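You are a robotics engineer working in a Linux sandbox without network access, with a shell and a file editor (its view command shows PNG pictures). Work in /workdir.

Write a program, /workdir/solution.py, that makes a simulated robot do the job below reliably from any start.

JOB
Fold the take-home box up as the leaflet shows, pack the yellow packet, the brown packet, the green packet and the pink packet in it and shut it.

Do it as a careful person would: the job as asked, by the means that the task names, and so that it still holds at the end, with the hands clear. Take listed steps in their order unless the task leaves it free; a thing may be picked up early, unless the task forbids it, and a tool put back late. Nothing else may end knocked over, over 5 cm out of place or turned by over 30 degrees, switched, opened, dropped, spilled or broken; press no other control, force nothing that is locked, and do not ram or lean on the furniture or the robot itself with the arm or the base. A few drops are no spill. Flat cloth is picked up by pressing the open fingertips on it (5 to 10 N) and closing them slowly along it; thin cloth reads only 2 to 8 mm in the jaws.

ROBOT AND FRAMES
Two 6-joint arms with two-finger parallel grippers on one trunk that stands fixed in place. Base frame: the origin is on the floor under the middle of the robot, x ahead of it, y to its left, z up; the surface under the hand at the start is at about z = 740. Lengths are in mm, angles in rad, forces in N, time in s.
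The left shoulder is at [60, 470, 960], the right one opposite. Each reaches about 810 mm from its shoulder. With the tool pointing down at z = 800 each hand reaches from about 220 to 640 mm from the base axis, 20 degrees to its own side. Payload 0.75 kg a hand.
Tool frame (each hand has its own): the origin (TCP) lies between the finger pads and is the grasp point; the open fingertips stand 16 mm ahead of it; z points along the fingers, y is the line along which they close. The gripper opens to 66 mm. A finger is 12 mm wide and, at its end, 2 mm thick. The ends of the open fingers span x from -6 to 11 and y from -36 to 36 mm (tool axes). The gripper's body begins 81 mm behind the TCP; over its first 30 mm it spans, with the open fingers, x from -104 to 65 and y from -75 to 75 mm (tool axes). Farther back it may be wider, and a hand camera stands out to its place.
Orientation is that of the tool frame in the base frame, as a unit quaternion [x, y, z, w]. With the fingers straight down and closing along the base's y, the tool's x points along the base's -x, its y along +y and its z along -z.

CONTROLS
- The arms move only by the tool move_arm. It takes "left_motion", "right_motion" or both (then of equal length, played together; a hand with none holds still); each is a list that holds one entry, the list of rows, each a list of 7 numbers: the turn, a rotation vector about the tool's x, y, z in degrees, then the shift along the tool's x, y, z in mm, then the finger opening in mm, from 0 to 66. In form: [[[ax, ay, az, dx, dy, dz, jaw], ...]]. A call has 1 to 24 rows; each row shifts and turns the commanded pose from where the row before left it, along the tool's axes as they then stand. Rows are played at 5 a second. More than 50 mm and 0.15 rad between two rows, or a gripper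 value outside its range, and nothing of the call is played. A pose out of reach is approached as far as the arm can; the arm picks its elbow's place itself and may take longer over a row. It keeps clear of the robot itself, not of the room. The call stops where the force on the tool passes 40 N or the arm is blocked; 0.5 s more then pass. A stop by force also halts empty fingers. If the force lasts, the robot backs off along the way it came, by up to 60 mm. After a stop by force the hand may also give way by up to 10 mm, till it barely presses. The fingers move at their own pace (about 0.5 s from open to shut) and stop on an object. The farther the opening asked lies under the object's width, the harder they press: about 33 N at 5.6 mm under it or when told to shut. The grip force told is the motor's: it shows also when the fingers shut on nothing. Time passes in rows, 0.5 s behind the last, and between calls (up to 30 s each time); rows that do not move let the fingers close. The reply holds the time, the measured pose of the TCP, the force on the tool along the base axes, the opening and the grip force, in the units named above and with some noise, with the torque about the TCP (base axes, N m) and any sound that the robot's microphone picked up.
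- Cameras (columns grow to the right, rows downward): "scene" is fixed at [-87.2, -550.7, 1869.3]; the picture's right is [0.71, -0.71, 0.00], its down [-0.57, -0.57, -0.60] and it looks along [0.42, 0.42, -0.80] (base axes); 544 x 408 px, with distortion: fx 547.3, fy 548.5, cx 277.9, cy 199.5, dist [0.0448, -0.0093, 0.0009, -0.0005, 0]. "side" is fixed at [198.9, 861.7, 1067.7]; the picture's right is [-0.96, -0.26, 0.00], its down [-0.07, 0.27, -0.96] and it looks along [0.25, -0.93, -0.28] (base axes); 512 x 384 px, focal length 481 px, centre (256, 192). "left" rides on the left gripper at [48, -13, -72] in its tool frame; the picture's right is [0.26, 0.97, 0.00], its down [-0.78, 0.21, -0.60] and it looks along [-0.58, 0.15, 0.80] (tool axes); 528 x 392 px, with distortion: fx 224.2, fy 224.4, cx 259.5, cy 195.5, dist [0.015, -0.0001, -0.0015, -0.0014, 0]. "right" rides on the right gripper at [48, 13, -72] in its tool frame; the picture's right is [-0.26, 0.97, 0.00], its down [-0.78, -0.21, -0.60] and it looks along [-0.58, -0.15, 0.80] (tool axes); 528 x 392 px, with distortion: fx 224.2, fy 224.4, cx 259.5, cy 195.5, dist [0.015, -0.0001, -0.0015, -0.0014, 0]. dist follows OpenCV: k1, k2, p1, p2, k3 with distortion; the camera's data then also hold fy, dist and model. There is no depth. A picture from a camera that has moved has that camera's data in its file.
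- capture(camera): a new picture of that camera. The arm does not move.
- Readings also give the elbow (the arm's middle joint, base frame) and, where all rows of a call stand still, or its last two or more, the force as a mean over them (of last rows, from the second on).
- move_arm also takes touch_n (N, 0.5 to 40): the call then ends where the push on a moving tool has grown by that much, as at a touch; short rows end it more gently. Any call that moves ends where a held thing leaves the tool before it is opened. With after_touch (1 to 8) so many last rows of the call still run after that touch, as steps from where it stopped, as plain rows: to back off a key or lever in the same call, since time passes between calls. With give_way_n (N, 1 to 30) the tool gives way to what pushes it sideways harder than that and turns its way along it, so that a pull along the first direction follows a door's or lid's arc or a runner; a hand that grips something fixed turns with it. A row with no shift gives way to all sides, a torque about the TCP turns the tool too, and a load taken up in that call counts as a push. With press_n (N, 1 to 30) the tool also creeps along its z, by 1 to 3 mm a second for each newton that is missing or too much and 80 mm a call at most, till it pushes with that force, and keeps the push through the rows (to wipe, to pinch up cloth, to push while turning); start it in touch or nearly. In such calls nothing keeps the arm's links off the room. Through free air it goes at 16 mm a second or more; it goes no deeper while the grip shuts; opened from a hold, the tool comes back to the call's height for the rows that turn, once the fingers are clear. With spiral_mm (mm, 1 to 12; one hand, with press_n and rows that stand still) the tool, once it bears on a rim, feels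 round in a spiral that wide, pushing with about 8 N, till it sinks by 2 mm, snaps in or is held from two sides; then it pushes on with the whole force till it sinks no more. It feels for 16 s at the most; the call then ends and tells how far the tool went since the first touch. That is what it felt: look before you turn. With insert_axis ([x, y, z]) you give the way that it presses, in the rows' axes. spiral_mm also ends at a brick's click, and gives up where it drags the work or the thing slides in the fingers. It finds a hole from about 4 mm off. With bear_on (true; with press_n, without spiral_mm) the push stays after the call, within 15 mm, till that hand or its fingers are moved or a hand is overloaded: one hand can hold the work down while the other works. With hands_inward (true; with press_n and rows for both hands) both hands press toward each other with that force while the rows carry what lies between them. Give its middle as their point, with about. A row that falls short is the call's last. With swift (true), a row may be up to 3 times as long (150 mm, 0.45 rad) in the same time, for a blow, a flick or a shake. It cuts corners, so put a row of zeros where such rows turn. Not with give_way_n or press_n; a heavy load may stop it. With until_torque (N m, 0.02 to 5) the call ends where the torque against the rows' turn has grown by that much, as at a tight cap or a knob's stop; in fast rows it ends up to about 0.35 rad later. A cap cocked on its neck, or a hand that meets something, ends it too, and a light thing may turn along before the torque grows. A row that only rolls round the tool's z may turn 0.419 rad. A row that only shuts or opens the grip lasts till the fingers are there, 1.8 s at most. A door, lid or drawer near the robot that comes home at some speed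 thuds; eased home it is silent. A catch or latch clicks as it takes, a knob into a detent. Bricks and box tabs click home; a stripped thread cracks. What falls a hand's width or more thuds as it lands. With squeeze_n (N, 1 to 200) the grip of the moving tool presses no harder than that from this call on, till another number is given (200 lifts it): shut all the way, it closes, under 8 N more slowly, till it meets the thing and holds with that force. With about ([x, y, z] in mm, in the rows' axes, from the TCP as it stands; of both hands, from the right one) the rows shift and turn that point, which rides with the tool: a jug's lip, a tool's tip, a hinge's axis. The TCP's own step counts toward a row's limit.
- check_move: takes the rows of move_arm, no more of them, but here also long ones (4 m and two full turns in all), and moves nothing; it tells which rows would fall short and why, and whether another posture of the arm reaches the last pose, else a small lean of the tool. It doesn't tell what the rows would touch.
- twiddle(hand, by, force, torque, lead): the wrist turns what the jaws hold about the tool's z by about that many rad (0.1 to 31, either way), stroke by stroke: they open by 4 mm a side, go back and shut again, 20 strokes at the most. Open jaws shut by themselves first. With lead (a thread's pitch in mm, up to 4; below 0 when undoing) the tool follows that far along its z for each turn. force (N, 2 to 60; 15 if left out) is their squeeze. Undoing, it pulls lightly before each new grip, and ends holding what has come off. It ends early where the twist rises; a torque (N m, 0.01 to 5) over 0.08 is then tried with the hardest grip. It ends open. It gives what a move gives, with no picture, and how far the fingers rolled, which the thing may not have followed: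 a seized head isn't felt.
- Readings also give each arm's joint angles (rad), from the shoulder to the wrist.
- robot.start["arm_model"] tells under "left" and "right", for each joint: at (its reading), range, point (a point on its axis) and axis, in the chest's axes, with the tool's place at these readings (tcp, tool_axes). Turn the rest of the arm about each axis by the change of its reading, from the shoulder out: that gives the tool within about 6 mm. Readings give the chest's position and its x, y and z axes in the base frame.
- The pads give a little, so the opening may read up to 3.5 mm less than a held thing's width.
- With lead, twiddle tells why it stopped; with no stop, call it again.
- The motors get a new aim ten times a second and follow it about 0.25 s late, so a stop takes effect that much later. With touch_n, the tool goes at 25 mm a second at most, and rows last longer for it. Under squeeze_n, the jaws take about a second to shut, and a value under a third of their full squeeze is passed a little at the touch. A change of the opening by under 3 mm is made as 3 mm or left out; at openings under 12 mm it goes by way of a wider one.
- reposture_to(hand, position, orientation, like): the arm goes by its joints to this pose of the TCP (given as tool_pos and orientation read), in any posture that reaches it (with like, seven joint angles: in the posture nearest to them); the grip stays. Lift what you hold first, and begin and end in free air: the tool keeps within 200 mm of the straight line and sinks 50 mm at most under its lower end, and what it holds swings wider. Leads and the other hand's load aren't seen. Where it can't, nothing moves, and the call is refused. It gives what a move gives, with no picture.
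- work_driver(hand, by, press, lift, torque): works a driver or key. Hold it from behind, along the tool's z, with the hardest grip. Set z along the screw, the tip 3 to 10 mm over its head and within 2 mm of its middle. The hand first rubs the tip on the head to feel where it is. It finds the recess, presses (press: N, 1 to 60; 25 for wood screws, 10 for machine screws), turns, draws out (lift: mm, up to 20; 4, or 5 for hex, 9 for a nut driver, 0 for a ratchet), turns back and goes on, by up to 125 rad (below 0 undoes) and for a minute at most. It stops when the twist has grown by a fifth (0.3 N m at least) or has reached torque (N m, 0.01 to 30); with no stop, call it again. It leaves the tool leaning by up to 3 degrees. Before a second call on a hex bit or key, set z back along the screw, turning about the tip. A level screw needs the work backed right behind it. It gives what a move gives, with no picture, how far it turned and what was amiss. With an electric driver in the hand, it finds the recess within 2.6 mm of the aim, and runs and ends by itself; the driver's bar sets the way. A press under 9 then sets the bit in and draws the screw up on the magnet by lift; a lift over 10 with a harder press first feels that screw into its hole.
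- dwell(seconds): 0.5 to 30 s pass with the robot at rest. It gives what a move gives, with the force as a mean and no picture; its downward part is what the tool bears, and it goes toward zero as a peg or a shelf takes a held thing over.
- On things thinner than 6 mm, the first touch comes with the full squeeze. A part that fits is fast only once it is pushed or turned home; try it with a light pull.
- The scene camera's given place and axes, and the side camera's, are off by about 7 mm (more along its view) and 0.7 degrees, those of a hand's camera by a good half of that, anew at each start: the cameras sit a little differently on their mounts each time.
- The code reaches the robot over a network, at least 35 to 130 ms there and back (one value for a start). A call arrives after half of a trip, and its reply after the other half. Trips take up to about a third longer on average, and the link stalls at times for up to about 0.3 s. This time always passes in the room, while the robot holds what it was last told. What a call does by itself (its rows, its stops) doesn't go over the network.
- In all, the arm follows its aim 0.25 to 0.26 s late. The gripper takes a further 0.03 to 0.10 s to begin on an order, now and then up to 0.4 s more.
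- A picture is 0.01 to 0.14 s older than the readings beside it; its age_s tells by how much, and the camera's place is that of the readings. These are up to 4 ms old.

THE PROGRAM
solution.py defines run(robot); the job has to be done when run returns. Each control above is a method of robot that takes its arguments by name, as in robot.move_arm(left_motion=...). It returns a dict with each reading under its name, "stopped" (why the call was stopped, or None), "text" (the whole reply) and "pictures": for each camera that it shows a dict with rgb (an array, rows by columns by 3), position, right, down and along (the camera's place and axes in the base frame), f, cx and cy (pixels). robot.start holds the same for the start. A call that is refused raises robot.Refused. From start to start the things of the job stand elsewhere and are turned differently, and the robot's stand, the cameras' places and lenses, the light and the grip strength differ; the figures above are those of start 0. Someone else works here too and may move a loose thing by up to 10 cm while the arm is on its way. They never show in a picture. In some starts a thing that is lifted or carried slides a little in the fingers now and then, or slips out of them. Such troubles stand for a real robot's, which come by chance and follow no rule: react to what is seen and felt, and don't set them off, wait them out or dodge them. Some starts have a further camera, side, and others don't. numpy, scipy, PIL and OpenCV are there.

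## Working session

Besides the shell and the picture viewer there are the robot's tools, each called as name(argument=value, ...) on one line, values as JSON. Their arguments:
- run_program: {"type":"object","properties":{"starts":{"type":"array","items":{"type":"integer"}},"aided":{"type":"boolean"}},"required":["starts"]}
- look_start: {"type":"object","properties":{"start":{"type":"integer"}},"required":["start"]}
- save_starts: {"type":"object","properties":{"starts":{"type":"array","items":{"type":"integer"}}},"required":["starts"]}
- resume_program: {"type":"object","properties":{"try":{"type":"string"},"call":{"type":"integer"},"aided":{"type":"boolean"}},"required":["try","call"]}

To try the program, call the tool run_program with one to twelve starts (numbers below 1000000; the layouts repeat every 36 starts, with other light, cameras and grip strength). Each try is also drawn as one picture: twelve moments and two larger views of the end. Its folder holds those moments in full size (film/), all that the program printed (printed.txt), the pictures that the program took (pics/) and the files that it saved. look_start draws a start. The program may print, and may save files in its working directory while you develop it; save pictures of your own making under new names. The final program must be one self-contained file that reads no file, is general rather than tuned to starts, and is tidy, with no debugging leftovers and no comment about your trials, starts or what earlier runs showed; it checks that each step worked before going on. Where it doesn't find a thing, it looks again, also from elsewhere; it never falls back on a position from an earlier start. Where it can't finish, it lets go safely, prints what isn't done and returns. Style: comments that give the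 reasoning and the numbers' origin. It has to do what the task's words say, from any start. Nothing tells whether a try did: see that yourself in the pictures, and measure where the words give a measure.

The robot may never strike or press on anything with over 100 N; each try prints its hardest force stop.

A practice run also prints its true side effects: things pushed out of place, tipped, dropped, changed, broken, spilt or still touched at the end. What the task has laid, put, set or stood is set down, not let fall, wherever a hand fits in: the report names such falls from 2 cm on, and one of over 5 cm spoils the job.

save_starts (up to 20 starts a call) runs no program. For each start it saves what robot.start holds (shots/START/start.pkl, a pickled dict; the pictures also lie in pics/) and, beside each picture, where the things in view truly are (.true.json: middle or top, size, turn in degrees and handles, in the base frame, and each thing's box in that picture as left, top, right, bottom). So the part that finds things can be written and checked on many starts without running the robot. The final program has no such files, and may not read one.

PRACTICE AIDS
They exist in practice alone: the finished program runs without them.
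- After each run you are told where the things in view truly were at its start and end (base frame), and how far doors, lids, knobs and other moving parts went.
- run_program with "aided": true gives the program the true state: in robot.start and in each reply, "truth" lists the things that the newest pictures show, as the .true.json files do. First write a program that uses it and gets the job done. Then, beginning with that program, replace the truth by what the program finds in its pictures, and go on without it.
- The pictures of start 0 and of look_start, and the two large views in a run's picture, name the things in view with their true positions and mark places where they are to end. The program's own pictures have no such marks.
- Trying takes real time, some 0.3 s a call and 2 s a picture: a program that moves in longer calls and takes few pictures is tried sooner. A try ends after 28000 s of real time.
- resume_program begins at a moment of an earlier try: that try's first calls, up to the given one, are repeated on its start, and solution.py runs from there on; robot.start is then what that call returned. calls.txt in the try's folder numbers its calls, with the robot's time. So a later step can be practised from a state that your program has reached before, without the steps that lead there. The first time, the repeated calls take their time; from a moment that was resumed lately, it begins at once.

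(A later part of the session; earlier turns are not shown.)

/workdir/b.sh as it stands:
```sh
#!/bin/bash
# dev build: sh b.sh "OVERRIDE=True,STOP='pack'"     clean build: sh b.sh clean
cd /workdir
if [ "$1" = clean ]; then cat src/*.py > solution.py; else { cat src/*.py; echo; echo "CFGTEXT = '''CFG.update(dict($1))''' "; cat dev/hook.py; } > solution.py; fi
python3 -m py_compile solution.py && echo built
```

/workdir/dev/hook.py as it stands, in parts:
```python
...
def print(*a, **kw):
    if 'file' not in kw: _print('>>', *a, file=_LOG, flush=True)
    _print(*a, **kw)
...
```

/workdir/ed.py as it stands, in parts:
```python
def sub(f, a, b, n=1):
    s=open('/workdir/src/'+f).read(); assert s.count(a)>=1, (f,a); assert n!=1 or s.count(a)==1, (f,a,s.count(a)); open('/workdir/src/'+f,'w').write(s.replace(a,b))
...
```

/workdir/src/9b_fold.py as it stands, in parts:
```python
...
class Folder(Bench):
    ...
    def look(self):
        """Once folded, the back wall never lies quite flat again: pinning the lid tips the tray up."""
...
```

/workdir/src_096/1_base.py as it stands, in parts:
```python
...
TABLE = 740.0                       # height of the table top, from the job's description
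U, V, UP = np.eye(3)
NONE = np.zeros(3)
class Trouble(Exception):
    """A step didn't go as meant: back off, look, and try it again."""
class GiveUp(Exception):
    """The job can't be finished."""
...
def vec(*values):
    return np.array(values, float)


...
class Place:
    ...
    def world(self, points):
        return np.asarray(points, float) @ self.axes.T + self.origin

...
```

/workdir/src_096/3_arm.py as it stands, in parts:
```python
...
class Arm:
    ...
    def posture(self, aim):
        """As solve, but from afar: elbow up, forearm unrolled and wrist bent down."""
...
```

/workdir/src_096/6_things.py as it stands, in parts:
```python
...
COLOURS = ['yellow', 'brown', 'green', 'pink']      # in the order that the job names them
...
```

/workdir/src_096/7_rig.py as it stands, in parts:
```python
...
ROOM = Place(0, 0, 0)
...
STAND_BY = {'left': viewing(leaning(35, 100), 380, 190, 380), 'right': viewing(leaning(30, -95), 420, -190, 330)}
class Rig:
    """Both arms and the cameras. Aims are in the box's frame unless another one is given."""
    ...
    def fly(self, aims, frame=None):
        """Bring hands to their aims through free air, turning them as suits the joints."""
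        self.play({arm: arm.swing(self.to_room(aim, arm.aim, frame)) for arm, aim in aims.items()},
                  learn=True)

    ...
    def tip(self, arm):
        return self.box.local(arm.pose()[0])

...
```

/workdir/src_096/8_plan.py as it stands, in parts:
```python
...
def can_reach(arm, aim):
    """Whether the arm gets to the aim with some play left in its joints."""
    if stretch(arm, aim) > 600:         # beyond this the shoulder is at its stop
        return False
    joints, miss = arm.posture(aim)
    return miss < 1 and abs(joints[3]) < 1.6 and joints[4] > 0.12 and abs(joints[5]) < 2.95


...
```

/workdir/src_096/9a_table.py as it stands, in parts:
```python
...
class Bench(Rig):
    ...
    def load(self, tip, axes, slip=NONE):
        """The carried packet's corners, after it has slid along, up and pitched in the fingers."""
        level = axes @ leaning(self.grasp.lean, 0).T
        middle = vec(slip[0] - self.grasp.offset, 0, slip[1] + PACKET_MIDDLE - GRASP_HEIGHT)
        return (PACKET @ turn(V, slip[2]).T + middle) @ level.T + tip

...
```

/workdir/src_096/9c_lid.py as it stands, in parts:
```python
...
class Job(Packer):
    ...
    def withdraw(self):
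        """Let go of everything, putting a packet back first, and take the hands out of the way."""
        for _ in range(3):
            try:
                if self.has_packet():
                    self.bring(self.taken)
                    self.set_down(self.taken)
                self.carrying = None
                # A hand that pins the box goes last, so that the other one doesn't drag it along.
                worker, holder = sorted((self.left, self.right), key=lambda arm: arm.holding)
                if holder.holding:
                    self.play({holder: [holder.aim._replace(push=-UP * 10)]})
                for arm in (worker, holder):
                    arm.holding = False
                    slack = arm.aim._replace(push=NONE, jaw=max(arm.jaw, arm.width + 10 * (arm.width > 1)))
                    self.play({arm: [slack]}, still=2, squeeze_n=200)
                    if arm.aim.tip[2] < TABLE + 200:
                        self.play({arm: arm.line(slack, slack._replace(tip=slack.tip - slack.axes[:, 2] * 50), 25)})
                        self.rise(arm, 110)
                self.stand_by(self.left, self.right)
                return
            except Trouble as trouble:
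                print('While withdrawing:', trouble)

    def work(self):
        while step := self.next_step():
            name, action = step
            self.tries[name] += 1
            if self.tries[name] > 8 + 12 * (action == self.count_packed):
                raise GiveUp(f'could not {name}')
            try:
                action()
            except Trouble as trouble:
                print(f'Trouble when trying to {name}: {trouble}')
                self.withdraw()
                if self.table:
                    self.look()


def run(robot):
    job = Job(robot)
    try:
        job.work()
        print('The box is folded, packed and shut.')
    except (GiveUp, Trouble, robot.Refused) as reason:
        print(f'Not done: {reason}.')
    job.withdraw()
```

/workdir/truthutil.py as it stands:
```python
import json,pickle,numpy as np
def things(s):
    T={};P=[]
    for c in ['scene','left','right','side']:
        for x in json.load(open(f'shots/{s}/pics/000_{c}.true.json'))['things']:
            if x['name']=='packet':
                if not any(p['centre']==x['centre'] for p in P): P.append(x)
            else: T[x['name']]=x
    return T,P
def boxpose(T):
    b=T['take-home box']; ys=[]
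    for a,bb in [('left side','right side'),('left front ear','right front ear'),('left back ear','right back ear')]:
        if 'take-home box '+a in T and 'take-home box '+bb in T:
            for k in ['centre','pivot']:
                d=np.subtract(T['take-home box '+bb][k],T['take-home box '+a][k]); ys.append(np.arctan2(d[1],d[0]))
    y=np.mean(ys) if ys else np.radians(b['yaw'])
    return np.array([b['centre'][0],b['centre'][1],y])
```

```bash
cd /workdir && sed -n '1,/^class Job/p' src/9c_lid.py
```

```text
# ----------------------------------------------------------------------- the lid and the packing

BACK = PANELS['back wall'].crease
RIM = WALL + CARD                     # the height of the shut box
PACKING_U = (57, 19, -19, -57)        # four 30 mm packets side by side, with room for the fingertips
OPEN_LID = 35                         # let go from upright, lid and wall come to rest at about 47
OVER_LID = 35, 140, 400               # a view of the open lid's face, 50 mm clear of it at its highest


def lid_front(swing):
    """With back wall and lid swung by this much in all (the wall goes first): the middle of the
    lid's front crease, the way along the lid to it, and the way that it moves."""
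    along, ahead = arc(V, UP, swing)
    return BACK + arc(V, UP, min(swing, 90))[0] * WALL + along * LID, along, ahead


def behind_lid(swing, lap=35):
    """The left hand's shut fingers behind the lid, reaching `lap` mm past its front crease."""
    (front, _, ahead), axes = lid_front(swing), leaning(42, 90)
    along, normal = arc(V, UP, max(62, swing))
    tip = front - ahead * MID - along * lap - normal * TIP_HALF * abs(axes[:, 0] @ normal)
    return Aim(tip, axes, 0, ahead * (1.4 if swing < 90 else 2))


def astride(gape, flap, lean, force=0.0):
    """The right hand over the lid's front crease, one finger on the lid and one on the flap."""
    front, _, down = lid_front(180 - gape)
    along, inward = arc(V, UP, 180 - gape + flap)
    low, closing = front + along * 22 - inward * MID, arc(V, UP, lean)[0]
    jaw = (front - down * MID - low) @ down / (closing @ down)
    return Aim(low + closing * jaw / 2, across(lean), jaw, inward * force + down * 1.5)


class Packer(Folder):
    def __init__(self, robot):
        super().__init__(robot)
        self.stood_up = False       # whether the back wall has been folded upright
        self.counted = False        # whether the tray has been looked into since a packet was moved
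        self.shut = False           # None after an attempt, until it has been looked at

    def hold_tray(self):
        self.rise(self.left, 110)
        if self.box['base']:        # ease the tipped tray down
            self.go(self.right, Aim(self.tip(self.right)), self.tip(self.right) + UP * 16, step=4, still=0)
        if self.hold(self.right, 0, 20, leaning(35, -90), 20):
            self.watch(self.left, 30, 240, 240)

    def slope_to(self, name):
        """The angle from the back wall's crease up to the front of the lid or of its flap."""
        return heading((self.edge_of(name) - BACK)[1:])

    def stand_back_wall(self):
        """Take back wall and flat lid a stage on: off the table, or upright."""
        self.hold_tray()
        start = self.slope_to('flap')
        if start < 3:       # no room yet for a fingertip; both creases give 14 degrees before they set
            self.expect_lid(1, 25)
            self.prise(self.left, self.right, Hinge(BACK, V, WALL + LID + FLAP), across(-12, 15), 2.4, 37)
            self.watch(self.left, 30, 240, 280)
        else:               # the lid's crease is the weaker one; but pulled straight, it stays so
            self.expect_lid(40, 56)
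            self.pull_lid(start, 0, 97, 48, 8)
            self.watch(self.left, *OVER_LID)
        self.stood_up = self.swing() > OPEN_LID

    def raise_lid(self):
        """Lift the lid by its folded flap until the shut fingers fit behind, then push it upright."""
        self.hold_tray()
        start, flap = self.slope_to('lid'), self.box['flap']
        self.expect('flap', flap, 30, 100)
        if start < 12:
            self.expect_lid(14, 45)
            self.pull_lid(start, flap, 64, 28, 0)
        else:
            self.expect_lid(40, 56)
            self.get_behind_lid(start)
            self.go(self.left, *[behind_lid(angle) for angle in np.arange(start + 2, 110, 6)], behind_lid(110))
            self.wait(2)
            self.go(self.left, *[behind_lid(angle)._replace(push=NONE) for angle in (95, 80, 70, 60, 50, 42)], still=0)
            self.go(self.left, behind_lid(42).tip + V * 60, behind_lid(42).tip + V * 75 + UP * 110, still=0)
        self.watch(self.left, *OVER_LID)

    def pull_lid(self, start, flap, top, rest, pull):
        """Lift the flap on one finger until the jaws are in line with it; then pinch it, swing the
        lid up to `top` with a pull along it, and let it down to where it will rest."""
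        left, right = self.left, self.right

        def at(angle, jaw=0, pull=0):
            along, ahead = arc(V, UP, angle)
            # Flatter, the hand would touch the table; steeper, it is out of the wrist's reach.
            # Pointing farther out it would straighten the wrist, which then rolls unforeseeably.
            lean = np.clip(angle + flap - 90, -45, 8 if flap else -2)
            axes, (up, inner) = across(lean, 10 if flap else 18), arc(V, UP, 90 + lean)
            edge = BACK + along * (WALL + LID) + arc(V, UP, min(angle + flap, 98))[0] * FLAP
            tip = edge - up * min(22, (edge[2] - 7) / up[2]) - inner * MID * (jaw > 0)
            return Aim(tip - finger(axes, V, jaw), axes, jaw, ahead * 1.3 * (angle > start) + along * pull)

        first, level = at(start, 60), max(36, start + 10)
        self.fly({left: first._replace(tip=first.tip + V * 28 + UP * 50)})
        self.go(left, first.tip + V * 25, step=20, learn=True)
        lifting = [at(start + (level - start) * t, 60 - 52 * t * t, 3 * t - 3) for t in (0.15, 0.5, 0.8, 1)]
        self.go(left, first, *lifting, at(level), still=3)
        if left.width > 0.5:
            pulling = [at(angle, 0, pull) for angle in np.linspace(level, top, 9)]
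            self.play({left: self.path(left, at(level, 0, pull / 2), *pulling),
                       right: self.braced(right, -V * 0.3 * pull, 2)})
            self.wait(3)
            self.play({left: self.path(left, *[at(angle) for angle in np.linspace(top, rest, 7)]),
                       right: self.braced(right, NONE)}, still=0)
        self.grip(left, 40)
        self.go(left, self.box.local(left.aim.tip - left.aim.axes[:, 2] * 50), still=0)

    def get_behind_lid(self, swing):
        aim = behind_lid(swing)
        high = max(aim.tip[2] + 70, self.tip(self.left)[2] - 40)
        self.fly({self.left: Aim(vec(0, aim.tip[1] + 75, high), aim.axes, 0)})
        self.go(self.left, aim.tip + V * 55 + UP * 5, aim.tip + V * 10 - UP * 6, step=30, learn=True)

    def lay_lid_back(self):
        """Press the lid onto the table again. In the air it would only swing away from a finger
        that tried to crease its wings or its flap."""
        def at(angle, force=0):
            front, along, ahead = lid_front(angle)
            return Aim(front - along * 30 + ahead * MID, across(0), 0, -ahead * force)

        self.hold_tray()
        start = self.slope_to('lid') + 10
        self.expect_lid(4, 56)
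        self.fly({self.left: at(start)._replace(tip=at(start).tip + UP * 40)})
        self.go(self.left, *[at(angle, 1) for angle in np.linspace(start, 0, 10)], at(0, 15))
        self.wait(3)
        self.go(self.left, at(0), at(5), at(10), at(20), still=0)
        self.watch(self.left, 30, 240, 240)

    def slot(self, colour):
        return vec(*self.box.world(vec(PACKING_U[COLOURS.index(colour)], 5, 0))[:2], self.box.pose[2] + 90)

    def pack(self, colour):
        """Lay a packet in its slot or, if it lies too far off or too awkwardly, handier first."""
        self.counted = False
        if colour not in self.packets:
            self.seek_packet(colour)
        around = [rectangle(self.box, -125, 125, -115, 300)]
        if not any(self.lay_in(arm, colour) or self.park(arm, [colour], around, lambda pose: True)
                   for arm in (self.right, self.left)):
            raise Trouble(f'the {colour} packet lies out of reach')

    def lay_in(self, arm, colour):
        """Take a packet straight to its slot. False if this arm has no way to."""
        def choose(pose):
            obstacles = self.obstacles(colour)
            for grasp, take in ways_to_take(arm, pose, obstacles, plain=True):
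                put = way_to_put(arm, grasp, take, self.slot(colour), obstacles, CARD)
                if put:
                    return grasp, take, put
            return None

        put = self.pick(arm, colour, choose)
        if not put:
            return False
        inside = Aim(self.box.local(put.tip), self.box.axes.T @ put.axes)
        for _ in range(3):  # the box may be moved while the packet is on its way
            self.bring(put)
            self.look()
            put, before = self.to_room(inside, put), put
            if norm(put.tip - before.tip) + 60 * norm(put.axes - before.axes) < 10:
                break
        self.set_down(put)
        if arm is self.left:        # its camera mount may have nudged the lid back
            self.expect('back wall', self.box['back wall'], 0, 52)
        return True

    def inside(self, pose):
        return (abs(self.box.local(packet_points(pose))[:, :2]) < [97, 100]).all()

    def in_tray(self, expected=()):
        """The poses of the packets in the tray, seen from high enough for all of it to show
        between the fingers; and from other places too, while one that is expected is missing."""
        seen = {}
        self.hover(self.left, *OVER_LID)
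        for lean, v, distance in ((25, 15, 300), (8, 0, 340), (40, 25, 300)):
            self.watch(self.right, lean, v, distance)
            views = [view for view in self.views if view.camera == 'right']
            for colour in COLOURS:
                pose, share = find_packet(colour, views, self.box.pose, self.box)
                if share > 0.4 and self.inside(pose):
                    seen.setdefault(colour, pose)
            if all(colour in seen for colour in expected):
                break
        return seen

    def count_packed(self):
        """A packet that has fallen across the slots of later ones has to be laid anew."""
        seen = self.in_tray([c for c in COLOURS if c not in self.packets or self.inside(self.packets[c])])
        wanted = [self.slot(colour) for colour in COLOURS if colour not in seen]
        self.packed = [colour for colour, pose in seen.items()
                       if not wanted or Plan([packet_points(pose)]).room(wanted, 45).min() > -12]
        self.packets = {colour: pose for colour, pose in {**self.packets, **seen}.items()
                        if colour not in self.packed}
        self.counted = True

    def shut_lid(self):
        """The left hand swings the lid over; the right one tucks the flap in behind the front
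        wall and presses the lid home. One hand always keeps the light box from sliding away."""
        left, right = self.left, self.right
        swing, flap = self.swing(), self.box['flap']
        grip = vec(91.5, -40, 35)
        self.rise(right, 95)
        self.fly({right: Aim(grip + UP * 60, leaning(42, -90), 24)})
        self.go(right, grip, step=20, learn=True)
        self.grip(right, 0)
        if right.width < 0.5:
            raise Trouble("the far side isn't between the fingers")
        self.go(right, Aim(grip, push=-UP * 10))
        right.holding, held_at = True, right.pose()[0]
        self.shut = None
        self.expect('back wall', 88, 30, 100)
        self.expect('lid', 92, 0, 105)
        self.get_behind_lid(swing)
        # Towards the end the fingers slide back on the lid, to leave its front to the other hand.
        self.go(left, *[behind_lid(angle, np.interp(angle, [120, 125, 144], [35, 48, 78]))
                        for angle in np.r_[np.arange(swing + 8, 121, 10), 125, 131, 138, 144] if angle > swing])
        right.holding = False
        self.box.pose[:2] += (right.pose()[0] - held_at)[:2]      # the hands now hide the box
        self.go(right, Aim(grip, jaw=14))
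        self.go(right, grip + vec(0, -20, 22), grip + vec(0, -105, 55), still=0)
        self.go(left, behind_lid(150, 84), behind_lid(155, 88))
        start = astride(24, flap, 12)
        self.fly({right: start._replace(tip=start.tip - start.axes[:, 2] * 50 - V * 20, push=NONE)})
        self.go(right, start.tip - start.axes[:, 2] * 15, learn=True)
        self.go(right, start, astride(20, flap, 15), step=8)
        # The left fingertips go down behind the back wall as a stop.
        self.go(left, self.box.local(left.aim.tip) + vec(0, 20, 25), Aim(vec(0, 110, 80), leaning(14, 90), 40), still=0)
        self.go(left, vec(0, 99, 12), step=20, learn=True)
        self.go(left, vec(0, 95, 1), Aim(vec(0, 95, 0), push=-UP * 20), step=5)
        left.holding = True
        self.play({right: self.path(right, *[astride(20 - 3 * t, flap + (100 - flap) * t, 15 + 18 * t, 7.5 * t)
                                            for t in np.arange(1, 7) / 6]),
                   left: self.braced(left, -V * 6, 6)}, still=2)
        for gape in (15, 13, 11, 9):
            self.go(right, astride(gape, 100, 35, 7.5))
        # The flap would spring out again if the lid rose at all. So the hand rolls off the flap
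        # about the finger that is on the lid, and that finger presses the lid home.
        end = astride(9, 100, 35)
        v, z = (end.tip + finger(end.axes, V, end.jaw))[1:]

        def on_lid(height, lean, force):
            return Aim(vec(0, v, height) - finger(across(lean), V, end.jaw), across(lean), end.jaw, -UP * force)

        self.play({right: self.path(right, *[on_lid(z - (35 - lean) / 6, lean, 2) for lean in (30, 25, 19, 13, 7, 1)]),
                   left: self.braced(left, NONE, 3)}, still=0)
        self.go(right, on_lid(RIM, -10, 2), on_lid(RIM - 5, -10, 7), step=6)     # till the flap is on the base
        self.wait(3)        # for the creases to set
        self.rise(right, 100)

    def inspect_lid(self):
        """A shut lid's edges lie on the tray's, which show in any case. So it is the packets
        that tell whether it is open."""
        self.expect('back wall', 88, 80, 95)
        self.expect('lid', 92, 65, 100)
        if len(self.in_tray()) > 1:
            self.expect('back wall', 53, 30, 75)
            self.expect('lid', 50, 0, 70)
            self.expect('flap', 50, 15, 80)
            self.stand_by(self.right)
            self.watch(self.left, *OVER_LID, 'lid')
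        self.shut = self.swing() > 175


# ------------------------------------------------------------------------------------- the job

class Job(Packer):
```

```bash
cd /workdir && grep -h "Not done" runs/*/printed.txt | sort | uniq -c | sort -rn | head; grep -h "doesn't show clearly" runs/0[89]*/printed.txt | sort | uniq -c; sed -n '/^class Bench/,/def hover/p' src/9a_table.py; grep -n "def can_reach" -A12 src/3_arm.py; python3 - <<'E'
from lib import *
import pickle
for k,a in STAND_BY.items(): print(k, a.tip.round())
for s in (0,3,20,9,31):
    st=pickle.load(open(f'shots/{s}/start.pkl','rb'))
    for n in ('left','right'):
        arm=Arm(n,st)
        out=[]
        for d in ((0,0,0),(0,70,30),(0,-70,30),(-60,0,30),(60,0,0)):
            a=STAND_BY[n]; aim=a._replace(tip=a.tip+vec(*d)+UP*TABLE)
            out.append(bool(arm.can_reach(aim)))
        print(s,n,out)
E
```

```text
      1 Not done: the yellow packet wasn't found.
class Bench(Rig):
    """The rig with what it knows of the table, and the handling of the packets."""

    def __init__(self, robot):
        super().__init__(robot)
        self.table = self.leaflet = None
        self.packets = {}           # the poses of those that lie on the table
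        self.packed = []            # the colours of those in the box
        self.picker = self.right    # the left arm only fetches what lies beyond the right one
        self.carrying = None        # the colour of the packet in the hand,
        self.grasp = self.taken = None          # how it is held, and the aim at which it was taken

    def stand_by(self, *arms):
        """Take hands up and aside, from where their cameras still watch the work."""
        for arm in arms:
            self.rise(arm, 110)
        away = {arm: STAND_BY[arm.name] for arm in arms
                if norm(ROOM.world(STAND_BY[arm.name].tip) - arm.aim.tip) > 15}
        if away:
            self.fly(away, ROOM)

    def hover(self, arm, lean, v, distance):
left [361. 300. 261.]
right [ 413. -266.  221.]Traceback (most recent call last):
  File "<stdin>", line 11, in <module>
AttributeError: 'Arm' object has no attribute 'can_reach'
```

```bash
cd /workdir && grep -n "def can_reach" -A14 src/*.py; grep -n "def world" -A3 src/*.py;  python3 - <<'E'
from lib import *
import pickle
for s in (0,3,20,9,31):
    st=pickle.load(open(f'shots/{s}/start.pkl','rb'))
    for n in ('left','right'):
        arm=Arm(n,st)
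        out=[]
        for d in ((0,0,0),(0,70,30),(0,-70,30),(-60,0,30),(60,0,0)):
            a=STAND_BY[n]; aim=a._replace(tip=ROOM.world(a.tip+vec(*d)))
            j,miss=arm.posture(aim)[:2]
            out.append((round(float(miss),1), round(float(j[3]),1)))
        print(s,n,out)
E
```

```text
src/8_plan.py:73:def can_reach(arm, aim):
src/8_plan.py-74-    """Whether the arm gets to the aim with some play left in its joints."""
src/8_plan.py-75-    if stretch(arm, aim) > 600:         # beyond this the shoulder is at its stop
src/8_plan.py-76-        return False
src/8_plan.py-77-    joints, miss = arm.posture(aim)
src/8_plan.py-78-    return miss < 1 and abs(joints[3]) < 1.6 and joints[4] > 0.12 and abs(joints[5]) < 2.95
src/8_plan.py-79-
src/8_plan.py-80-
src/8_plan.py-81-def ways_to_take(arm, pose, obstacles, plain=False):
src/8_plan.py-82-    """For each lean the best grasp and its aim, the best of them first. 8 mm are room enough."""
src/8_plan.py-83-    best = {}
src/8_plan.py-84-    for grasp, end in itertools.product(GRASPS, (0, 180)):
src/8_plan.py-85-        needed = best.get(grasp.lean, (-99,))[0] + awkwardness(grasp) + 0.01
src/8_plan.py-86-        if needed > 8 or plain and (grasp.offset or grasp.tilt or abs(grasp.skew) > 24 or grasp.lean > 38):
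src/8_plan.py-87-            continue
src/1_base.py:97:    def world(self, points):
src/1_base.py-98-        return np.asarray(points, float) @ self.axes.T + self.origin
src/1_base.py-99-
src/1_base.py-100-    def local(self, points):
0 left [(0.0, 0.6), (0.0, 0.6), (0.0, 0.6), (0.0, 0.6), (0.0, 0.6)]
0 right [(0.0, 0.6), (0.0, 0.5), (0.0, 0.5), (0.0, 0.5), (0.0, 0.5)]
3 left [(0.0, 0.6), (0.0, 0.6), (0.0, 0.6), (0.0, 0.6), (0.0, 0.6)]
3 right [(0.0, 0.6), (0.0, 0.5), (0.0, 0.5), (0.0, 0.5), (0.0, 0.5)]
20 left [(0.0, 0.6), (0.0, 0.6), (0.0, 0.6), (0.0, 0.6), (0.0, 0.6)]
20 right [(0.0, 0.6), (0.0, 0.5), (0.0, 0.5), (0.0, 0.5), (0.0, 0.5)]
9 left [(0.0, 0.6), (0.0, 0.6), (0.0, 0.6), (0.0, 0.6), (0.0, 0.6)]
9 right [(0.0, 0.6), (0.0, 0.5), (0.0, 0.5), (0.0, 0.5), (0.0, 0.5)]
31 left [(0.0, 0.6), (0.0, 0.6), (0.0, 0.6), (0.0, 0.6), (0.0, 0.6)]
31 right [(0.0, 0.6), (0.0, 0.5), (0.0, 0.5), (0.0, 0.5), (0.0, 0.5)]
```

```bash
cd /workdir && python3 - <<'E'
from ed import sub
sub('9c_lid.py', """            except Trouble as trouble:
                print('While withdrawing:', trouble)

""", """            except (Trouble, self.robot.Refused) as trouble:
                print('While withdrawing:', trouble)

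    def look_again(self):
        \"\"\"Find the box after trouble: from where the hands stand by, or else from higher up and aside.\"\"\"
        for aside in (NONE, vec(-60, 0, 40), vec(0, 70, 40)):
            try:
                if aside.any():
                    self.fly({arm: STAND_BY[arm.name]._replace(tip=STAND_BY[arm.name].tip + aside)
                              for arm in (self.left, self.right)}, ROOM)
                return self.look()
            except Trouble as trouble:
                print('While looking again:', trouble)
        raise GiveUp("the box wasn't found again")

    def undone(self):
        return (['fold the box'] * (not self.lid_folded)
                + [f'pack the {colour} packet' for colour in COLOURS if colour not in self.packed]
                + ['shut the box'] * (not self.shut))

""")
sub('9c_lid.py', """                if self.table:
                    self.look()
""", """                if self.table:
                    self.look_again()
""")
sub('9c_lid.py', """    except (GiveUp, Trouble, robot.Refused) as reason:
        print(f'Not done: {reason}.')
""", """    except (GiveUp, robot.Refused) as reason:
        print(f"Giving up: {reason}. Not done: {', '.join(job.undone())}.")
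""")
E
python3 chk.py; sed -n '/def withdraw/,$p' src/9c_lid.py; sed -n '/^class Folder/,/def reached/p' src/9b_fold.py; grep -n "def look" -A22 src/9a_table.py; ls dev
```

```text
unknown set()
unused {'run'}
unused attrs set()
unknown self. set()
lines 2500 longer than 120: 0
    def withdraw(self):
        """Let go of everything, putting a packet back first, and take the hands out of the way."""
        for _ in range(3):
            try:
                if self.has_packet():
                    self.bring(self.taken)
                    self.set_down(self.taken)
                self.carrying = None
                # A hand that pins the box goes last, so that the other one doesn't drag it along.
                worker, holder = sorted((self.left, self.right), key=lambda arm: arm.holding)
                if holder.holding:
                    self.play({holder: [holder.aim._replace(push=-UP * 10)]})
                for arm in (worker, holder):
                    arm.holding = False
                    slack = arm.aim._replace(push=NONE, jaw=max(arm.jaw, arm.width + 10 * (arm.width > 1)))
                    self.play({arm: [slack]}, still=2, squeeze_n=200)
                    if arm.aim.tip[2] < TABLE + 200:
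                        self.play({arm: arm.line(slack, slack._replace(tip=slack.tip - slack.axes[:, 2] * 50), 25)})
                        self.rise(arm, 110)
                self.stand_by(self.left, self.right)
                return
            except (Trouble, self.robot.Refused) as trouble:
                print('While withdrawing:', trouble)

    def look_again(self):
        """Find the box after trouble: from where the hands stand by, or else from higher up and aside."""
        for aside in (NONE, vec(-60, 0, 40), vec(0, 70, 40)):
            try:
                if aside.any():
                    self.fly({arm: STAND_BY[arm.name]._replace(tip=STAND_BY[arm.name].tip + aside)
                              for arm in (self.left, self.right)}, ROOM)
                return self.look()
            except Trouble as trouble:
                print('While looking again:', trouble)
        raise GiveUp("the box wasn't found again")

    def undone(self):
        return (['fold the box'] * (not self.lid_folded)
                + [f'pack the {colour} packet' for colour in COLOURS if colour not in self.packed]
                + ['shut the box'] * (not self.shut))

    def work(self):
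        while step := self.next_step():
            name, action = step
            self.tries[name] += 1
            if self.tries[name] > 8 + 12 * (action == self.count_packed):
                raise GiveUp(f'could not {name}')
            try:
                action()
            except Trouble as trouble:
                print(f'Trouble when trying to {name}: {trouble}')
                self.withdraw()
                if self.table:
                    self.look_again()


def run(robot):
    job = Job(robot)
    try:
        job.work()
        print('The box is folded, packed and shut.')
    except (GiveUp, robot.Refused) as reason:
        print(f"Giving up: {reason}. Not done: {', '.join(job.undone())}.")
    job.withdraw()
class Folder(Bench):
    def __init__(self, robot):
        super().__init__(robot)
        self.farthest = {}          # how far each short flap has been bent

    def swing(self):
        return self.box['back wall'] + self.box['lid']

    def look(self):
        """Once folded, the back wall never lies quite flat again: pinning the lid tips the tray up."""
        pinned = self.right.holding and self.holds.get('right') == ON_LID
        if pinned and not self.box['base']:
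            self.box['base'] = 0.75 * self.swing()      # its weight takes the rest
            for name in ('back wall', 'lid'):
                self.box[name] = 0
                self.doubts.pop(name, None)
        elif self.box['base'] and not pinned:
            self.box['base'] = 0
            self.expect_lid(4, 15)
        super().look()

    def expect_lid(self, wall, most):
        self.expect('back wall', wall, 0, most)
        self.expect('lid', 6, -6, most / 2)

    def reached(self, arm, hinge):
107:    def look(self):
108-        super().look()
109-        self.spot_packets(self.views)
110-
111-    def snags(self, pose, name, margin=0):
112-        """Whether the fingertip that is to prise a flap up would catch on the table's edge instead.
113-        It lands up to 14 mm from the flap, and blur makes the table seem up to 7 mm wider."""
114-        return -21 - margin < self.table[0] - Place(*pose).world(PRISED_AT[name])[0] < 5 + margin
115-
116-    def fitting(self, place, name):
117-        """The first place from this one on at which the flap can be prised up."""
118-        return next(place + U * x for x in itertools.count() if not self.snags(place + U * x, name, 8))
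119-
120-    def obstacles(self, *but):
121-        others = [packet_surface(pose) for colour, pose in self.packets.items() if colour not in but]
122-        return np.vstack([leaflet_points(self.leaflet, range(0, 300, 15), 30), box_rims(self.box), *others])
123-
124-    def travel(self, goal):
125-        """Take the picking hand to an aim in the room. If things stand between, the right hand
126-        goes round by the hub, and the left one, which comes from behind the lid, over the top."""
127-        arm, obstacles = self.picker, self.obstacles(self.carrying)
128-        tall = obstacles[obstacles[:, 2] > min(arm.aim.tip[2], goal.tip[2]) - 18]
129-
arm.py
b2.py
base.py
e1.py
e10.py
e11.py
e12.py
e13.py
e14.py
e15.py
e16.py
e17.py
e18.py
e19.py
e2.py
e3.py
e4.py
e5.py
e6.py
e7.py
e8.py
e9.py
geo.py
hook.py
kin.py
mkcal.py
p1.py
p2.py
p3.py
play.py
plib.py
pre1.py
pre2.py
pre3.py
ring.py
vis0.py
```

```bash
cd /workdir && cat dev/pre3.py; cat > dev/pre4.py <<'E'
_l4 = Rig.look; N4 = [0]
def look4(self):
    N4[0] += 1
    _l4(self)
    if N4[0] <= 3: raise Trouble("test")
Rig.look = look4
E
python3 lg.py 094_start148 | grep "STEP.*\(pack the\|look into\)" | head -4; sh b.sh "RUN='094_start148',CALL=$(python3 lg.py 094_start148 | grep 'STEP.*look into' | head -1 | awk '{print $3}'),MAX=4,STOP='brown',PRE='pre4'"
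```

```text
for k in NAMES[7:]: job.box[k]=0
STEP call 459 t815 look into the tray 
STEP call 464 t825 pack the yellow packet 
STEP call 483 t862 look into the tray 
STEP call 487 t865 pack the brown packet 
built
```

resume_program(try="094_start148", call=459, aided=true)

```text
start 148: the program ran to its end; ended at 875 s after 48 calls; force stops 0; side effects: none; picture: runs/101_start148/film.png
truly, at the start (base frame, mm): take-home box middle [410.0, 18.0, 741.0], turned -13.0 degrees; packet middle [335.0, -197.0, 752.0], turned -43.0 degrees; take-home box inside top [411.0, 20.0, 743.0], turned -13.0 degrees; packet middle [651.0, -268.0, 752.0], turned 81.0 degrees; packet middle [486.0, -258.0, 752.0], turned 91.0 degrees; packet middle [561.0, -261.0, 752.0], turned -85.0 degrees; take-home box left side middle [300.0, 43.0, 741.0], turned to 0.0 degrees (shut 90.0, open 0.0); take-home box left back ear middle [324.0, 148.0, 741.0], turned to 0.0 degrees (shut 90.0, open 0.0); take-home box back wall middle [434.0, 123.0, 741.0], turned to -0.0 degrees (shut 90.0, open 0.0); take-home box left front ear middle [276.0, -65.0, 741.0], turned to -0.0 degrees (shut 90.0, open 0.0); take-home box front wall middle [386.0, -88.0, 741.0], turned to -0.0 degrees (shut 90.0, open 0.0); take-home box wall top middle [381.0, -112.0, 741.0], turned to -0.0 degrees (shut 90.0, open 0.0); take-home box right side middle [521.0, -7.0, 741.0], turned to 0.0 degrees (shut 90.0, open 0.0); take-home box inner wall middle [375.0, -136.0, 741.0], turned to 0.0 degrees (shut 90.0, open 0.0); take-home box right back ear middle [544.0, 98.0, 741.0], turned to 0.0 degrees (shut 90.0, open 0.0); take-home box left lid wing middle [357.0, 250.0, 741.0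], turned to 0.0 degrees (shut 90.0, open 0.0)
truly, at the end (base frame, mm): take-home box middle [397.0, -88.0, 741.0], turned -1.0 degrees; packet middle [454.0, -84.0, 755.0], turned -92.0 degrees; take-home box inside top [397.0, -86.0, 743.0], turned -1.0 degrees; packet middle [651.0, -268.0, 752.0], turned 81.0 degrees; packet middle [479.0, -266.0, 752.0], turned 119.0 degrees; packet middle [561.0, -261.0, 752.0], turned -85.0 degrees; take-home box lid flap middle [401.0, 141.0, 904.0], turned to 56.7 degrees (shut 90.0, open 0.0); take-home box wall top middle [396.0, -171.0, 785.0], turned to 80.7 degrees (shut 90.0, open 0.0); take-home box inner wall middle [396.0, -167.0, 764.0], turned to 98.2 degrees (shut 90.0, open 0.0); take-home box front wall middle [396.0, -174.0, 763.0], turned to 89.4 degrees (shut 90.0, open 0.0); take-home box left front ear middle [332.0, -170.0, 763.0], turned to 89.5 degrees (shut 90.0, open 0.0); take-home box right front ear middle [461.0, -172.0, 763.0], turned to 89.5 degrees (shut 90.0, open 0.0); take-home box left side middle [306.0, -86.0, 763.0], turned to 89.9 degrees (shut 90.0, open 0.0); take-home box right side middle [489.0, -89.0, 763.0], turned to 89.6 degrees (shut 90.0, open 0.0); take-home box lid middle [401.0, 89.0, 828.0], turned to 7.2 degrees (shut 90.0, open 0.0); take-home box left lid wing middle [313.0, 80.0, 841.0], turned to 90.1 degrees (shut 90.0, open 0.0)
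truly, parts that move: take-home box left side turns from 90 (shut) to 0 (open) degrees: 0 at the start, 0 to 90.2 on the way, 89.9 at the end; take-home box left back ear turns from 90 (shut) to 0 (open) degrees: 0 at the start, 0 to 90 on the way, 85.9 at the end; take-home box back wall turns from 90 (shut) to 0 (open) degrees: -0 at the start, -0 to 90.5 on the way, 39.3 at the end; take-home box left front ear turns from 90 (shut) to 0 (open) degrees: -0 at the start, -0 to 90.4 on the way, 89.5 at the end; take-home box front wall turns from 90 (shut) to 0 (open) degrees: -0 at the start, -0 to 90.6 on the way, 89.4 at the end; take-home box wall top turns from 90 (shut) to 0 (open) degrees: -0 at the start, -0 to 98.4 on the way, 80.7 at the end; take-home box right side turns from 90 (shut) to 0 (open) degrees: 0 at the start, 0 to 90.2 on the way, 89.6 at the end; take-home box inner wall turns from 90 (shut) to 0 (open) degrees: 0 at the start, 0 to 109.8 on the way, 98.2 at the end
Trouble when trying to look into the tray: test
While looking again: test
While looking again: test
STOPPED by hook
calls 507 t874 steps 34 last: pack the brown packet | T[397 -88 -1] ns=90 nfe=90 nbe=86 fs=90 ffe=90 fbe=85 fw=89 wt=81 iw=98 bw=39 l=7 nwg=90 fwg=94 fl=57
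```

```bash
cd /workdir && sh b.sh clean && python3 chk.py && cp -r src src_101
```

```text
built
unknown set()
unused {'run'}
unused attrs set()
unknown self. set()
lines 2500 longer than 120: 0
```

run_program(starts=[7203,7204,7206,7207,7208,7209,7210,7212,7227,7228,7229,7230])

```text
start 7203: the program ran to its end; ended at 1037 s after 601 calls; force stops 1, the hardest at 40 N; side effects: none; picture: runs/102_start7203/film.png
truly, at the start (base frame, mm): take-home box middle [365.0, 58.0, 742.0], turned -2.0 degrees; packet middle [273.0, -216.0, 752.0], turned -79.0 degrees; take-home box inside top [365.0, 60.0, 743.0], turned -2.0 degrees; packet middle [385.0, -184.0, 752.0], turned -80.0 degrees; packet middle [472.0, -220.0, 752.0], turned -82.0 degrees; packet middle [602.0, -143.0, 752.0], turned 8.0 degrees; take-home box left side middle [252.0, 63.0, 742.0], turned to -0.0 degrees (shut 90.0, open 0.0); take-home box front wall middle [361.0, -50.0, 742.0], turned to -0.0 degrees (shut 90.0, open 0.0); take-home box back wall middle [369.0, 166.0, 742.0], turned to -0.1 degrees (shut 90.0, open 0.0); take-home box right side middle [478.0, 54.0, 742.0], turned to -0.0 degrees (shut 90.0, open 0.0); take-home box wall top middle [360.0, -75.0, 742.0], turned to 0.0 degrees (shut 90.0, open 0.0); take-home box left front ear middle [248.0, -48.0, 742.0], turned to -0.0 degrees (shut 90.0, open 0.0); take-home box left back ear middle [256.0, 170.0, 742.0], turned to 0.0 degrees (shut 90.0, open 0.0); take-home box inner wall middle [359.0, -99.0, 742.0], turned to 0.0 degrees (shut 90.0, open 0.0); take-home box right front ear middle [474.0, -56.0, 742.0], turned to -0.0 degrees (shut 90.0, open 0.0); take-home box right back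 ear middle [482.0, 161.0, 742.0], turned to 0.0 degrees (shut 90.0, open 0.0)
truly, at the end (base frame, mm): take-home box middle [381.0, -88.0, 741.0], turned 1.0 degrees; packet middle [437.0, -84.0, 755.0], turned -91.0 degrees; take-home box inside top [381.0, -87.0, 743.0], turned 1.0 degrees; packet middle [401.0, -82.0, 755.0], turned -89.0 degrees; packet middle [366.0, -83.0, 755.0], turned -90.0 degrees; packet middle [326.0, -83.0, 755.0], turned -90.0 degrees; take-home box wall top middle [382.0, -172.0, 785.0], turned to 88.9 degrees (shut 90.0, open 0.0); take-home box front wall middle [382.0, -175.0, 763.0], turned to 89.3 degrees (shut 90.0, open 0.0); take-home box inner wall middle [382.0, -168.0, 764.0], turned to 90.2 degrees (shut 90.0, open 0.0); take-home box right front ear middle [446.0, -171.0, 763.0], turned to 89.5 degrees (shut 90.0, open 0.0); take-home box lid flap middle [382.0, -164.0, 761.0], turned to 84.4 degrees (shut 90.0, open 0.0); take-home box left front ear middle [317.0, -172.0, 763.0], turned to 89.5 degrees (shut 90.0, open 0.0); take-home box lid middle [381.0, -81.0, 781.0], turned to 95.1 degrees (shut 90.0, open 0.0); take-home box right side middle [473.0, -88.0, 763.0], turned to 89.8 degrees (shut 90.0, open 0.0); take-home box right lid wing middle [467.0, -83.0, 765.0], turned to 91.8 degrees (shut 90.0, open 0.0); take-home box left side middle [289.0, -89.0, 763.0], turned to 89.6 degrees (shut 90.0, open 0.0)
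truly, parts that move: take-home box left side turns from 90 (shut) to 0 (open) degrees: -0 at the start, -0 to 157.5 on the way, 89.6 at the end; take-home box front wall turns from 90 (shut) to 0 (open) degrees: -0 at the start, -0 to 90.6 on the way, 89.3 at the end; take-home box back wall turns from 90 (shut) to 0 (open) degrees: -0.1 at the start, -1.2 to 90.6 on the way, 87.2 at the end; take-home box right side turns from 90 (shut) to 0 (open) degrees: -0 at the start, -0 to 160.9 on the way, 89.8 at the end; take-home box wall top turns from 90 (shut) to 0 (open) degrees: 0 at the start, 0 to 98 on the way, 88.9 at the end; take-home box left front ear turns from 90 (shut) to 0 (open) degrees: -0 at the start, -68.2 to 149.6 on the way, 89.5 at the end; take-home box left back ear turns from 90 (shut) to 0 (open) degrees: 0 at the start, -68.2 to 150.8 on the way, 89.3 at the end; take-home box inner wall turns from 90 (shut) to 0 (open) degrees: 0 at the start, 0 to 109.9 on the way, 90.2 at the end
Trouble when trying to stand the back wall up: stopped in row 16 (right hand): the force on the tool passed its limit at 40 N (the readings are from after the stop); the commanded pose is now the measured one
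The box is folded, packed and shut.

start 7204: the program ran to its end; ended at 1041 s after 593 calls; force stops 0; side effects: none; picture: runs/102_start7204/film.png
truly, at the start (base frame, mm): take-home box middle [410.0, 18.0, 741.0], turned -13.0 degrees; packet middle [335.0, -197.0, 752.0], turned -43.0 degrees; take-home box inside top [411.0, 20.0, 743.0], turned -13.0 degrees; packet middle [651.0, -268.0, 752.0], turned 81.0 degrees; packet middle [486.0, -258.0, 752.0], turned 91.0 degrees; packet middle [561.0, -261.0, 752.0], turned -85.0 degrees; take-home box inner wall middle [375.0, -136.0, 741.0], turned to 0.0 degrees (shut 90.0, open 0.0); take-home box left side middle [300.0, 43.0, 741.0], turned to 0.0 degrees (shut 90.0, open 0.0); take-home box wall top middle [381.0, -112.0, 741.0], turned to -0.0 degrees (shut 90.0, open 0.0); take-home box front wall middle [386.0, -88.0, 741.0], turned to -0.0 degrees (shut 90.0, open 0.0); take-home box left front ear middle [276.0, -65.0, 741.0], turned to -0.0 degrees (shut 90.0, open 0.0); take-home box left back ear middle [324.0, 148.0, 741.0], turned to 0.0 degrees (shut 90.0, open 0.0); take-home box right front ear middle [496.0, -115.0, 741.0], turned to -0.0 degrees (shut 90.0, open 0.0); take-home box back wall middle [434.0, 123.0, 741.0], turned to -0.0 degrees (shut 90.0, open 0.0); take-home box left lid wing middle [357.0, 250.0, 741.0], turned to 0.0 degrees (shut 90.0, open 0.0); take-home box right side middle [521.0, -7.0, 741.0], turned to 0.0 degrees (shut 90.0, open 0.0)
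truly, at the end (base frame, mm): take-home box middle [390.0, -84.0, 741.0], turned 0.0 degrees; packet middle [455.0, -76.0, 755.0], turned -90.0 degrees; take-home box inside top [390.0, -82.0, 743.0], turned 0.0 degrees; packet middle [413.0, -73.0, 755.0], turned 92.0 degrees; packet middle [375.0, -80.0, 755.0], turned 90.0 degrees; packet middle [334.0, -79.0, 755.0], turned -90.0 degrees; take-home box wall top middle [390.0, -167.0, 785.0], turned to 88.5 degrees (shut 90.0, open 0.0); take-home box front wall middle [390.0, -171.0, 763.0], turned to 89.3 degrees (shut 90.0, open 0.0); take-home box inner wall middle [390.0, -164.0, 764.0], turned to 90.5 degrees (shut 90.0, open 0.0); take-home box right front ear middle [454.0, -167.0, 763.0], turned to 89.5 degrees (shut 90.0, open 0.0); take-home box lid flap middle [390.0, -159.0, 761.0], turned to 84.4 degrees (shut 90.0, open 0.0); take-home box left front ear middle [326.0, -167.0, 763.0], turned to 89.5 degrees (shut 90.0, open 0.0); take-home box lid middle [390.0, -77.0, 781.0], turned to 95.1 degrees (shut 90.0, open 0.0); take-home box right side middle [482.0, -84.0, 763.0], turned to 90.1 degrees (shut 90.0, open 0.0); take-home box right lid wing middle [477.0, -79.0, 765.0], turned to 91.2 degrees (shut 90.0, open 0.0); take-home box left side middle [299.0, -84.0, 763.0], turned to 89.7 degrees (shut 90.0, open 0.0)
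truly, parts that move: take-home box inner wall turns from 90 (shut) to 0 (open) degrees: 0 at the start, 0 to 105 on the way, 90.5 at the end; take-home box left side turns from 90 (shut) to 0 (open) degrees: 0 at the start, 0 to 156.9 on the way, 89.7 at the end; take-home box wall top turns from 90 (shut) to 0 (open) degrees: -0 at the start, -0 to 98.5 on the way, 88.5 at the end; take-home box front wall turns from 90 (shut) to 0 (open) degrees: -0 at the start, -0 to 90.8 on the way, 89.3 at the end; take-home box left front ear turns from 90 (shut) to 0 (open) degrees: -0 at the start, -66 to 149.7 on the way, 89.5 at the end; take-home box left back ear turns from 90 (shut) to 0 (open) degrees: 0 at the start, -66 to 150.7 on the way, 89.3 at the end; take-home box right front ear turns from 90 (shut) to 0 (open) degrees: -0 at the start, -78.9 to 148.5 on the way, 89.5 at the end; take-home box back wall turns from 90 (shut) to 0 (open) degrees: -0 at the start, -0.5 to 90.6 on the way, 87.2 at the end
The box is folded, packed and shut.

start 7206: the program ran to its end; ended at 1106 s after 664 calls; force stops 1, the hardest at 40 N; side effects: none; picture: runs/102_start7206/film.png
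truly, at the start (base frame, mm): take-home box middle [509.0, 229.0, 742.0], turned 21.0 degrees; packet middle [388.0, -196.0, 752.0], turned -103.0 degrees; take-home box inside top [508.0, 231.0, 743.0], turned 21.0 degrees; packet middle [523.0, -49.0, 752.0], turned 44.0 degrees; packet middle [661.0, -213.0, 752.0], turned 104.0 degrees; packet middle [515.0, -179.0, 752.0], turned -34.0 degrees; take-home box left side middle [403.0, 190.0, 742.0], turned to -0.0 degrees (shut 90.0, open 0.0); take-home box left front ear middle [441.0, 87.0, 742.0], turned to -0.0 degrees (shut 90.0, open 0.0); take-home box left back ear middle [365.0, 291.0, 742.0], turned to 0.0 degrees (shut 90.0, open 0.0); take-home box front wall middle [547.0, 128.0, 742.0], turned to -0.0 degrees (shut 90.0, open 0.0); take-home box wall top middle [555.0, 105.0, 742.0], turned to 0.0 degrees (shut 90.0, open 0.0); take-home box inner wall middle [564.0, 82.0, 742.0], turned to 0.0 degrees (shut 90.0, open 0.0); take-home box back wall middle [471.0, 331.0, 742.0], turned to -0.1 degrees (shut 90.0, open 0.0); take-home box left lid wing middle [337.0, 394.0, 741.0], turned to 0.0 degrees (shut 90.0, open 0.0); take-home box right side middle [615.0, 269.0, 742.0], turned to -0.0 degrees (shut 90.0, open 0.0); take-home box right front ear middle [653.0, 166.0, 742.0], turned to -0.0 degrees (shut 90.0, open 0.0)
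truly, at the end (base frame, mm): take-home box middle [397.0, -83.0, 741.0], turned 0.0 degrees; packet middle [459.0, -76.0, 755.0], turned -90.0 degrees; take-home box inside top [397.0, -81.0, 743.0], turned 0.0 degrees; packet middle [425.0, -76.0, 755.0], turned 92.0 degrees; packet middle [378.0, -74.0, 755.0], turned 95.0 degrees; packet middle [340.0, -75.0, 755.0], turned -90.0 degrees; take-home box wall top middle [397.0, -166.0, 785.0], turned to 83.5 degrees (shut 90.0, open 0.0); take-home box front wall middle [397.0, -169.0, 763.0], turned to 89.4 degrees (shut 90.0, open 0.0); take-home box inner wall middle [397.0, -162.0, 764.0], turned to 95.4 degrees (shut 90.0, open 0.0); take-home box right front ear middle [461.0, -166.0, 763.0], turned to 89.6 degrees (shut 90.0, open 0.0); take-home box lid flap middle [397.0, -158.0, 761.0], turned to 84.5 degrees (shut 90.0, open 0.0); take-home box left front ear middle [333.0, -166.0, 763.0], turned to 89.5 degrees (shut 90.0, open 0.0); take-home box lid middle [397.0, -76.0, 781.0], turned to 95.1 degrees (shut 90.0, open 0.0); take-home box right side middle [489.0, -83.0, 763.0], turned to 90.5 degrees (shut 90.0, open 0.0); take-home box right lid wing middle [483.0, -78.0, 765.0], turned to 95.2 degrees (shut 90.0, open 0.0); take-home box left side middle [306.0, -82.0, 763.0], turned to 89.8 degrees (shut 90.0, open 0.0)
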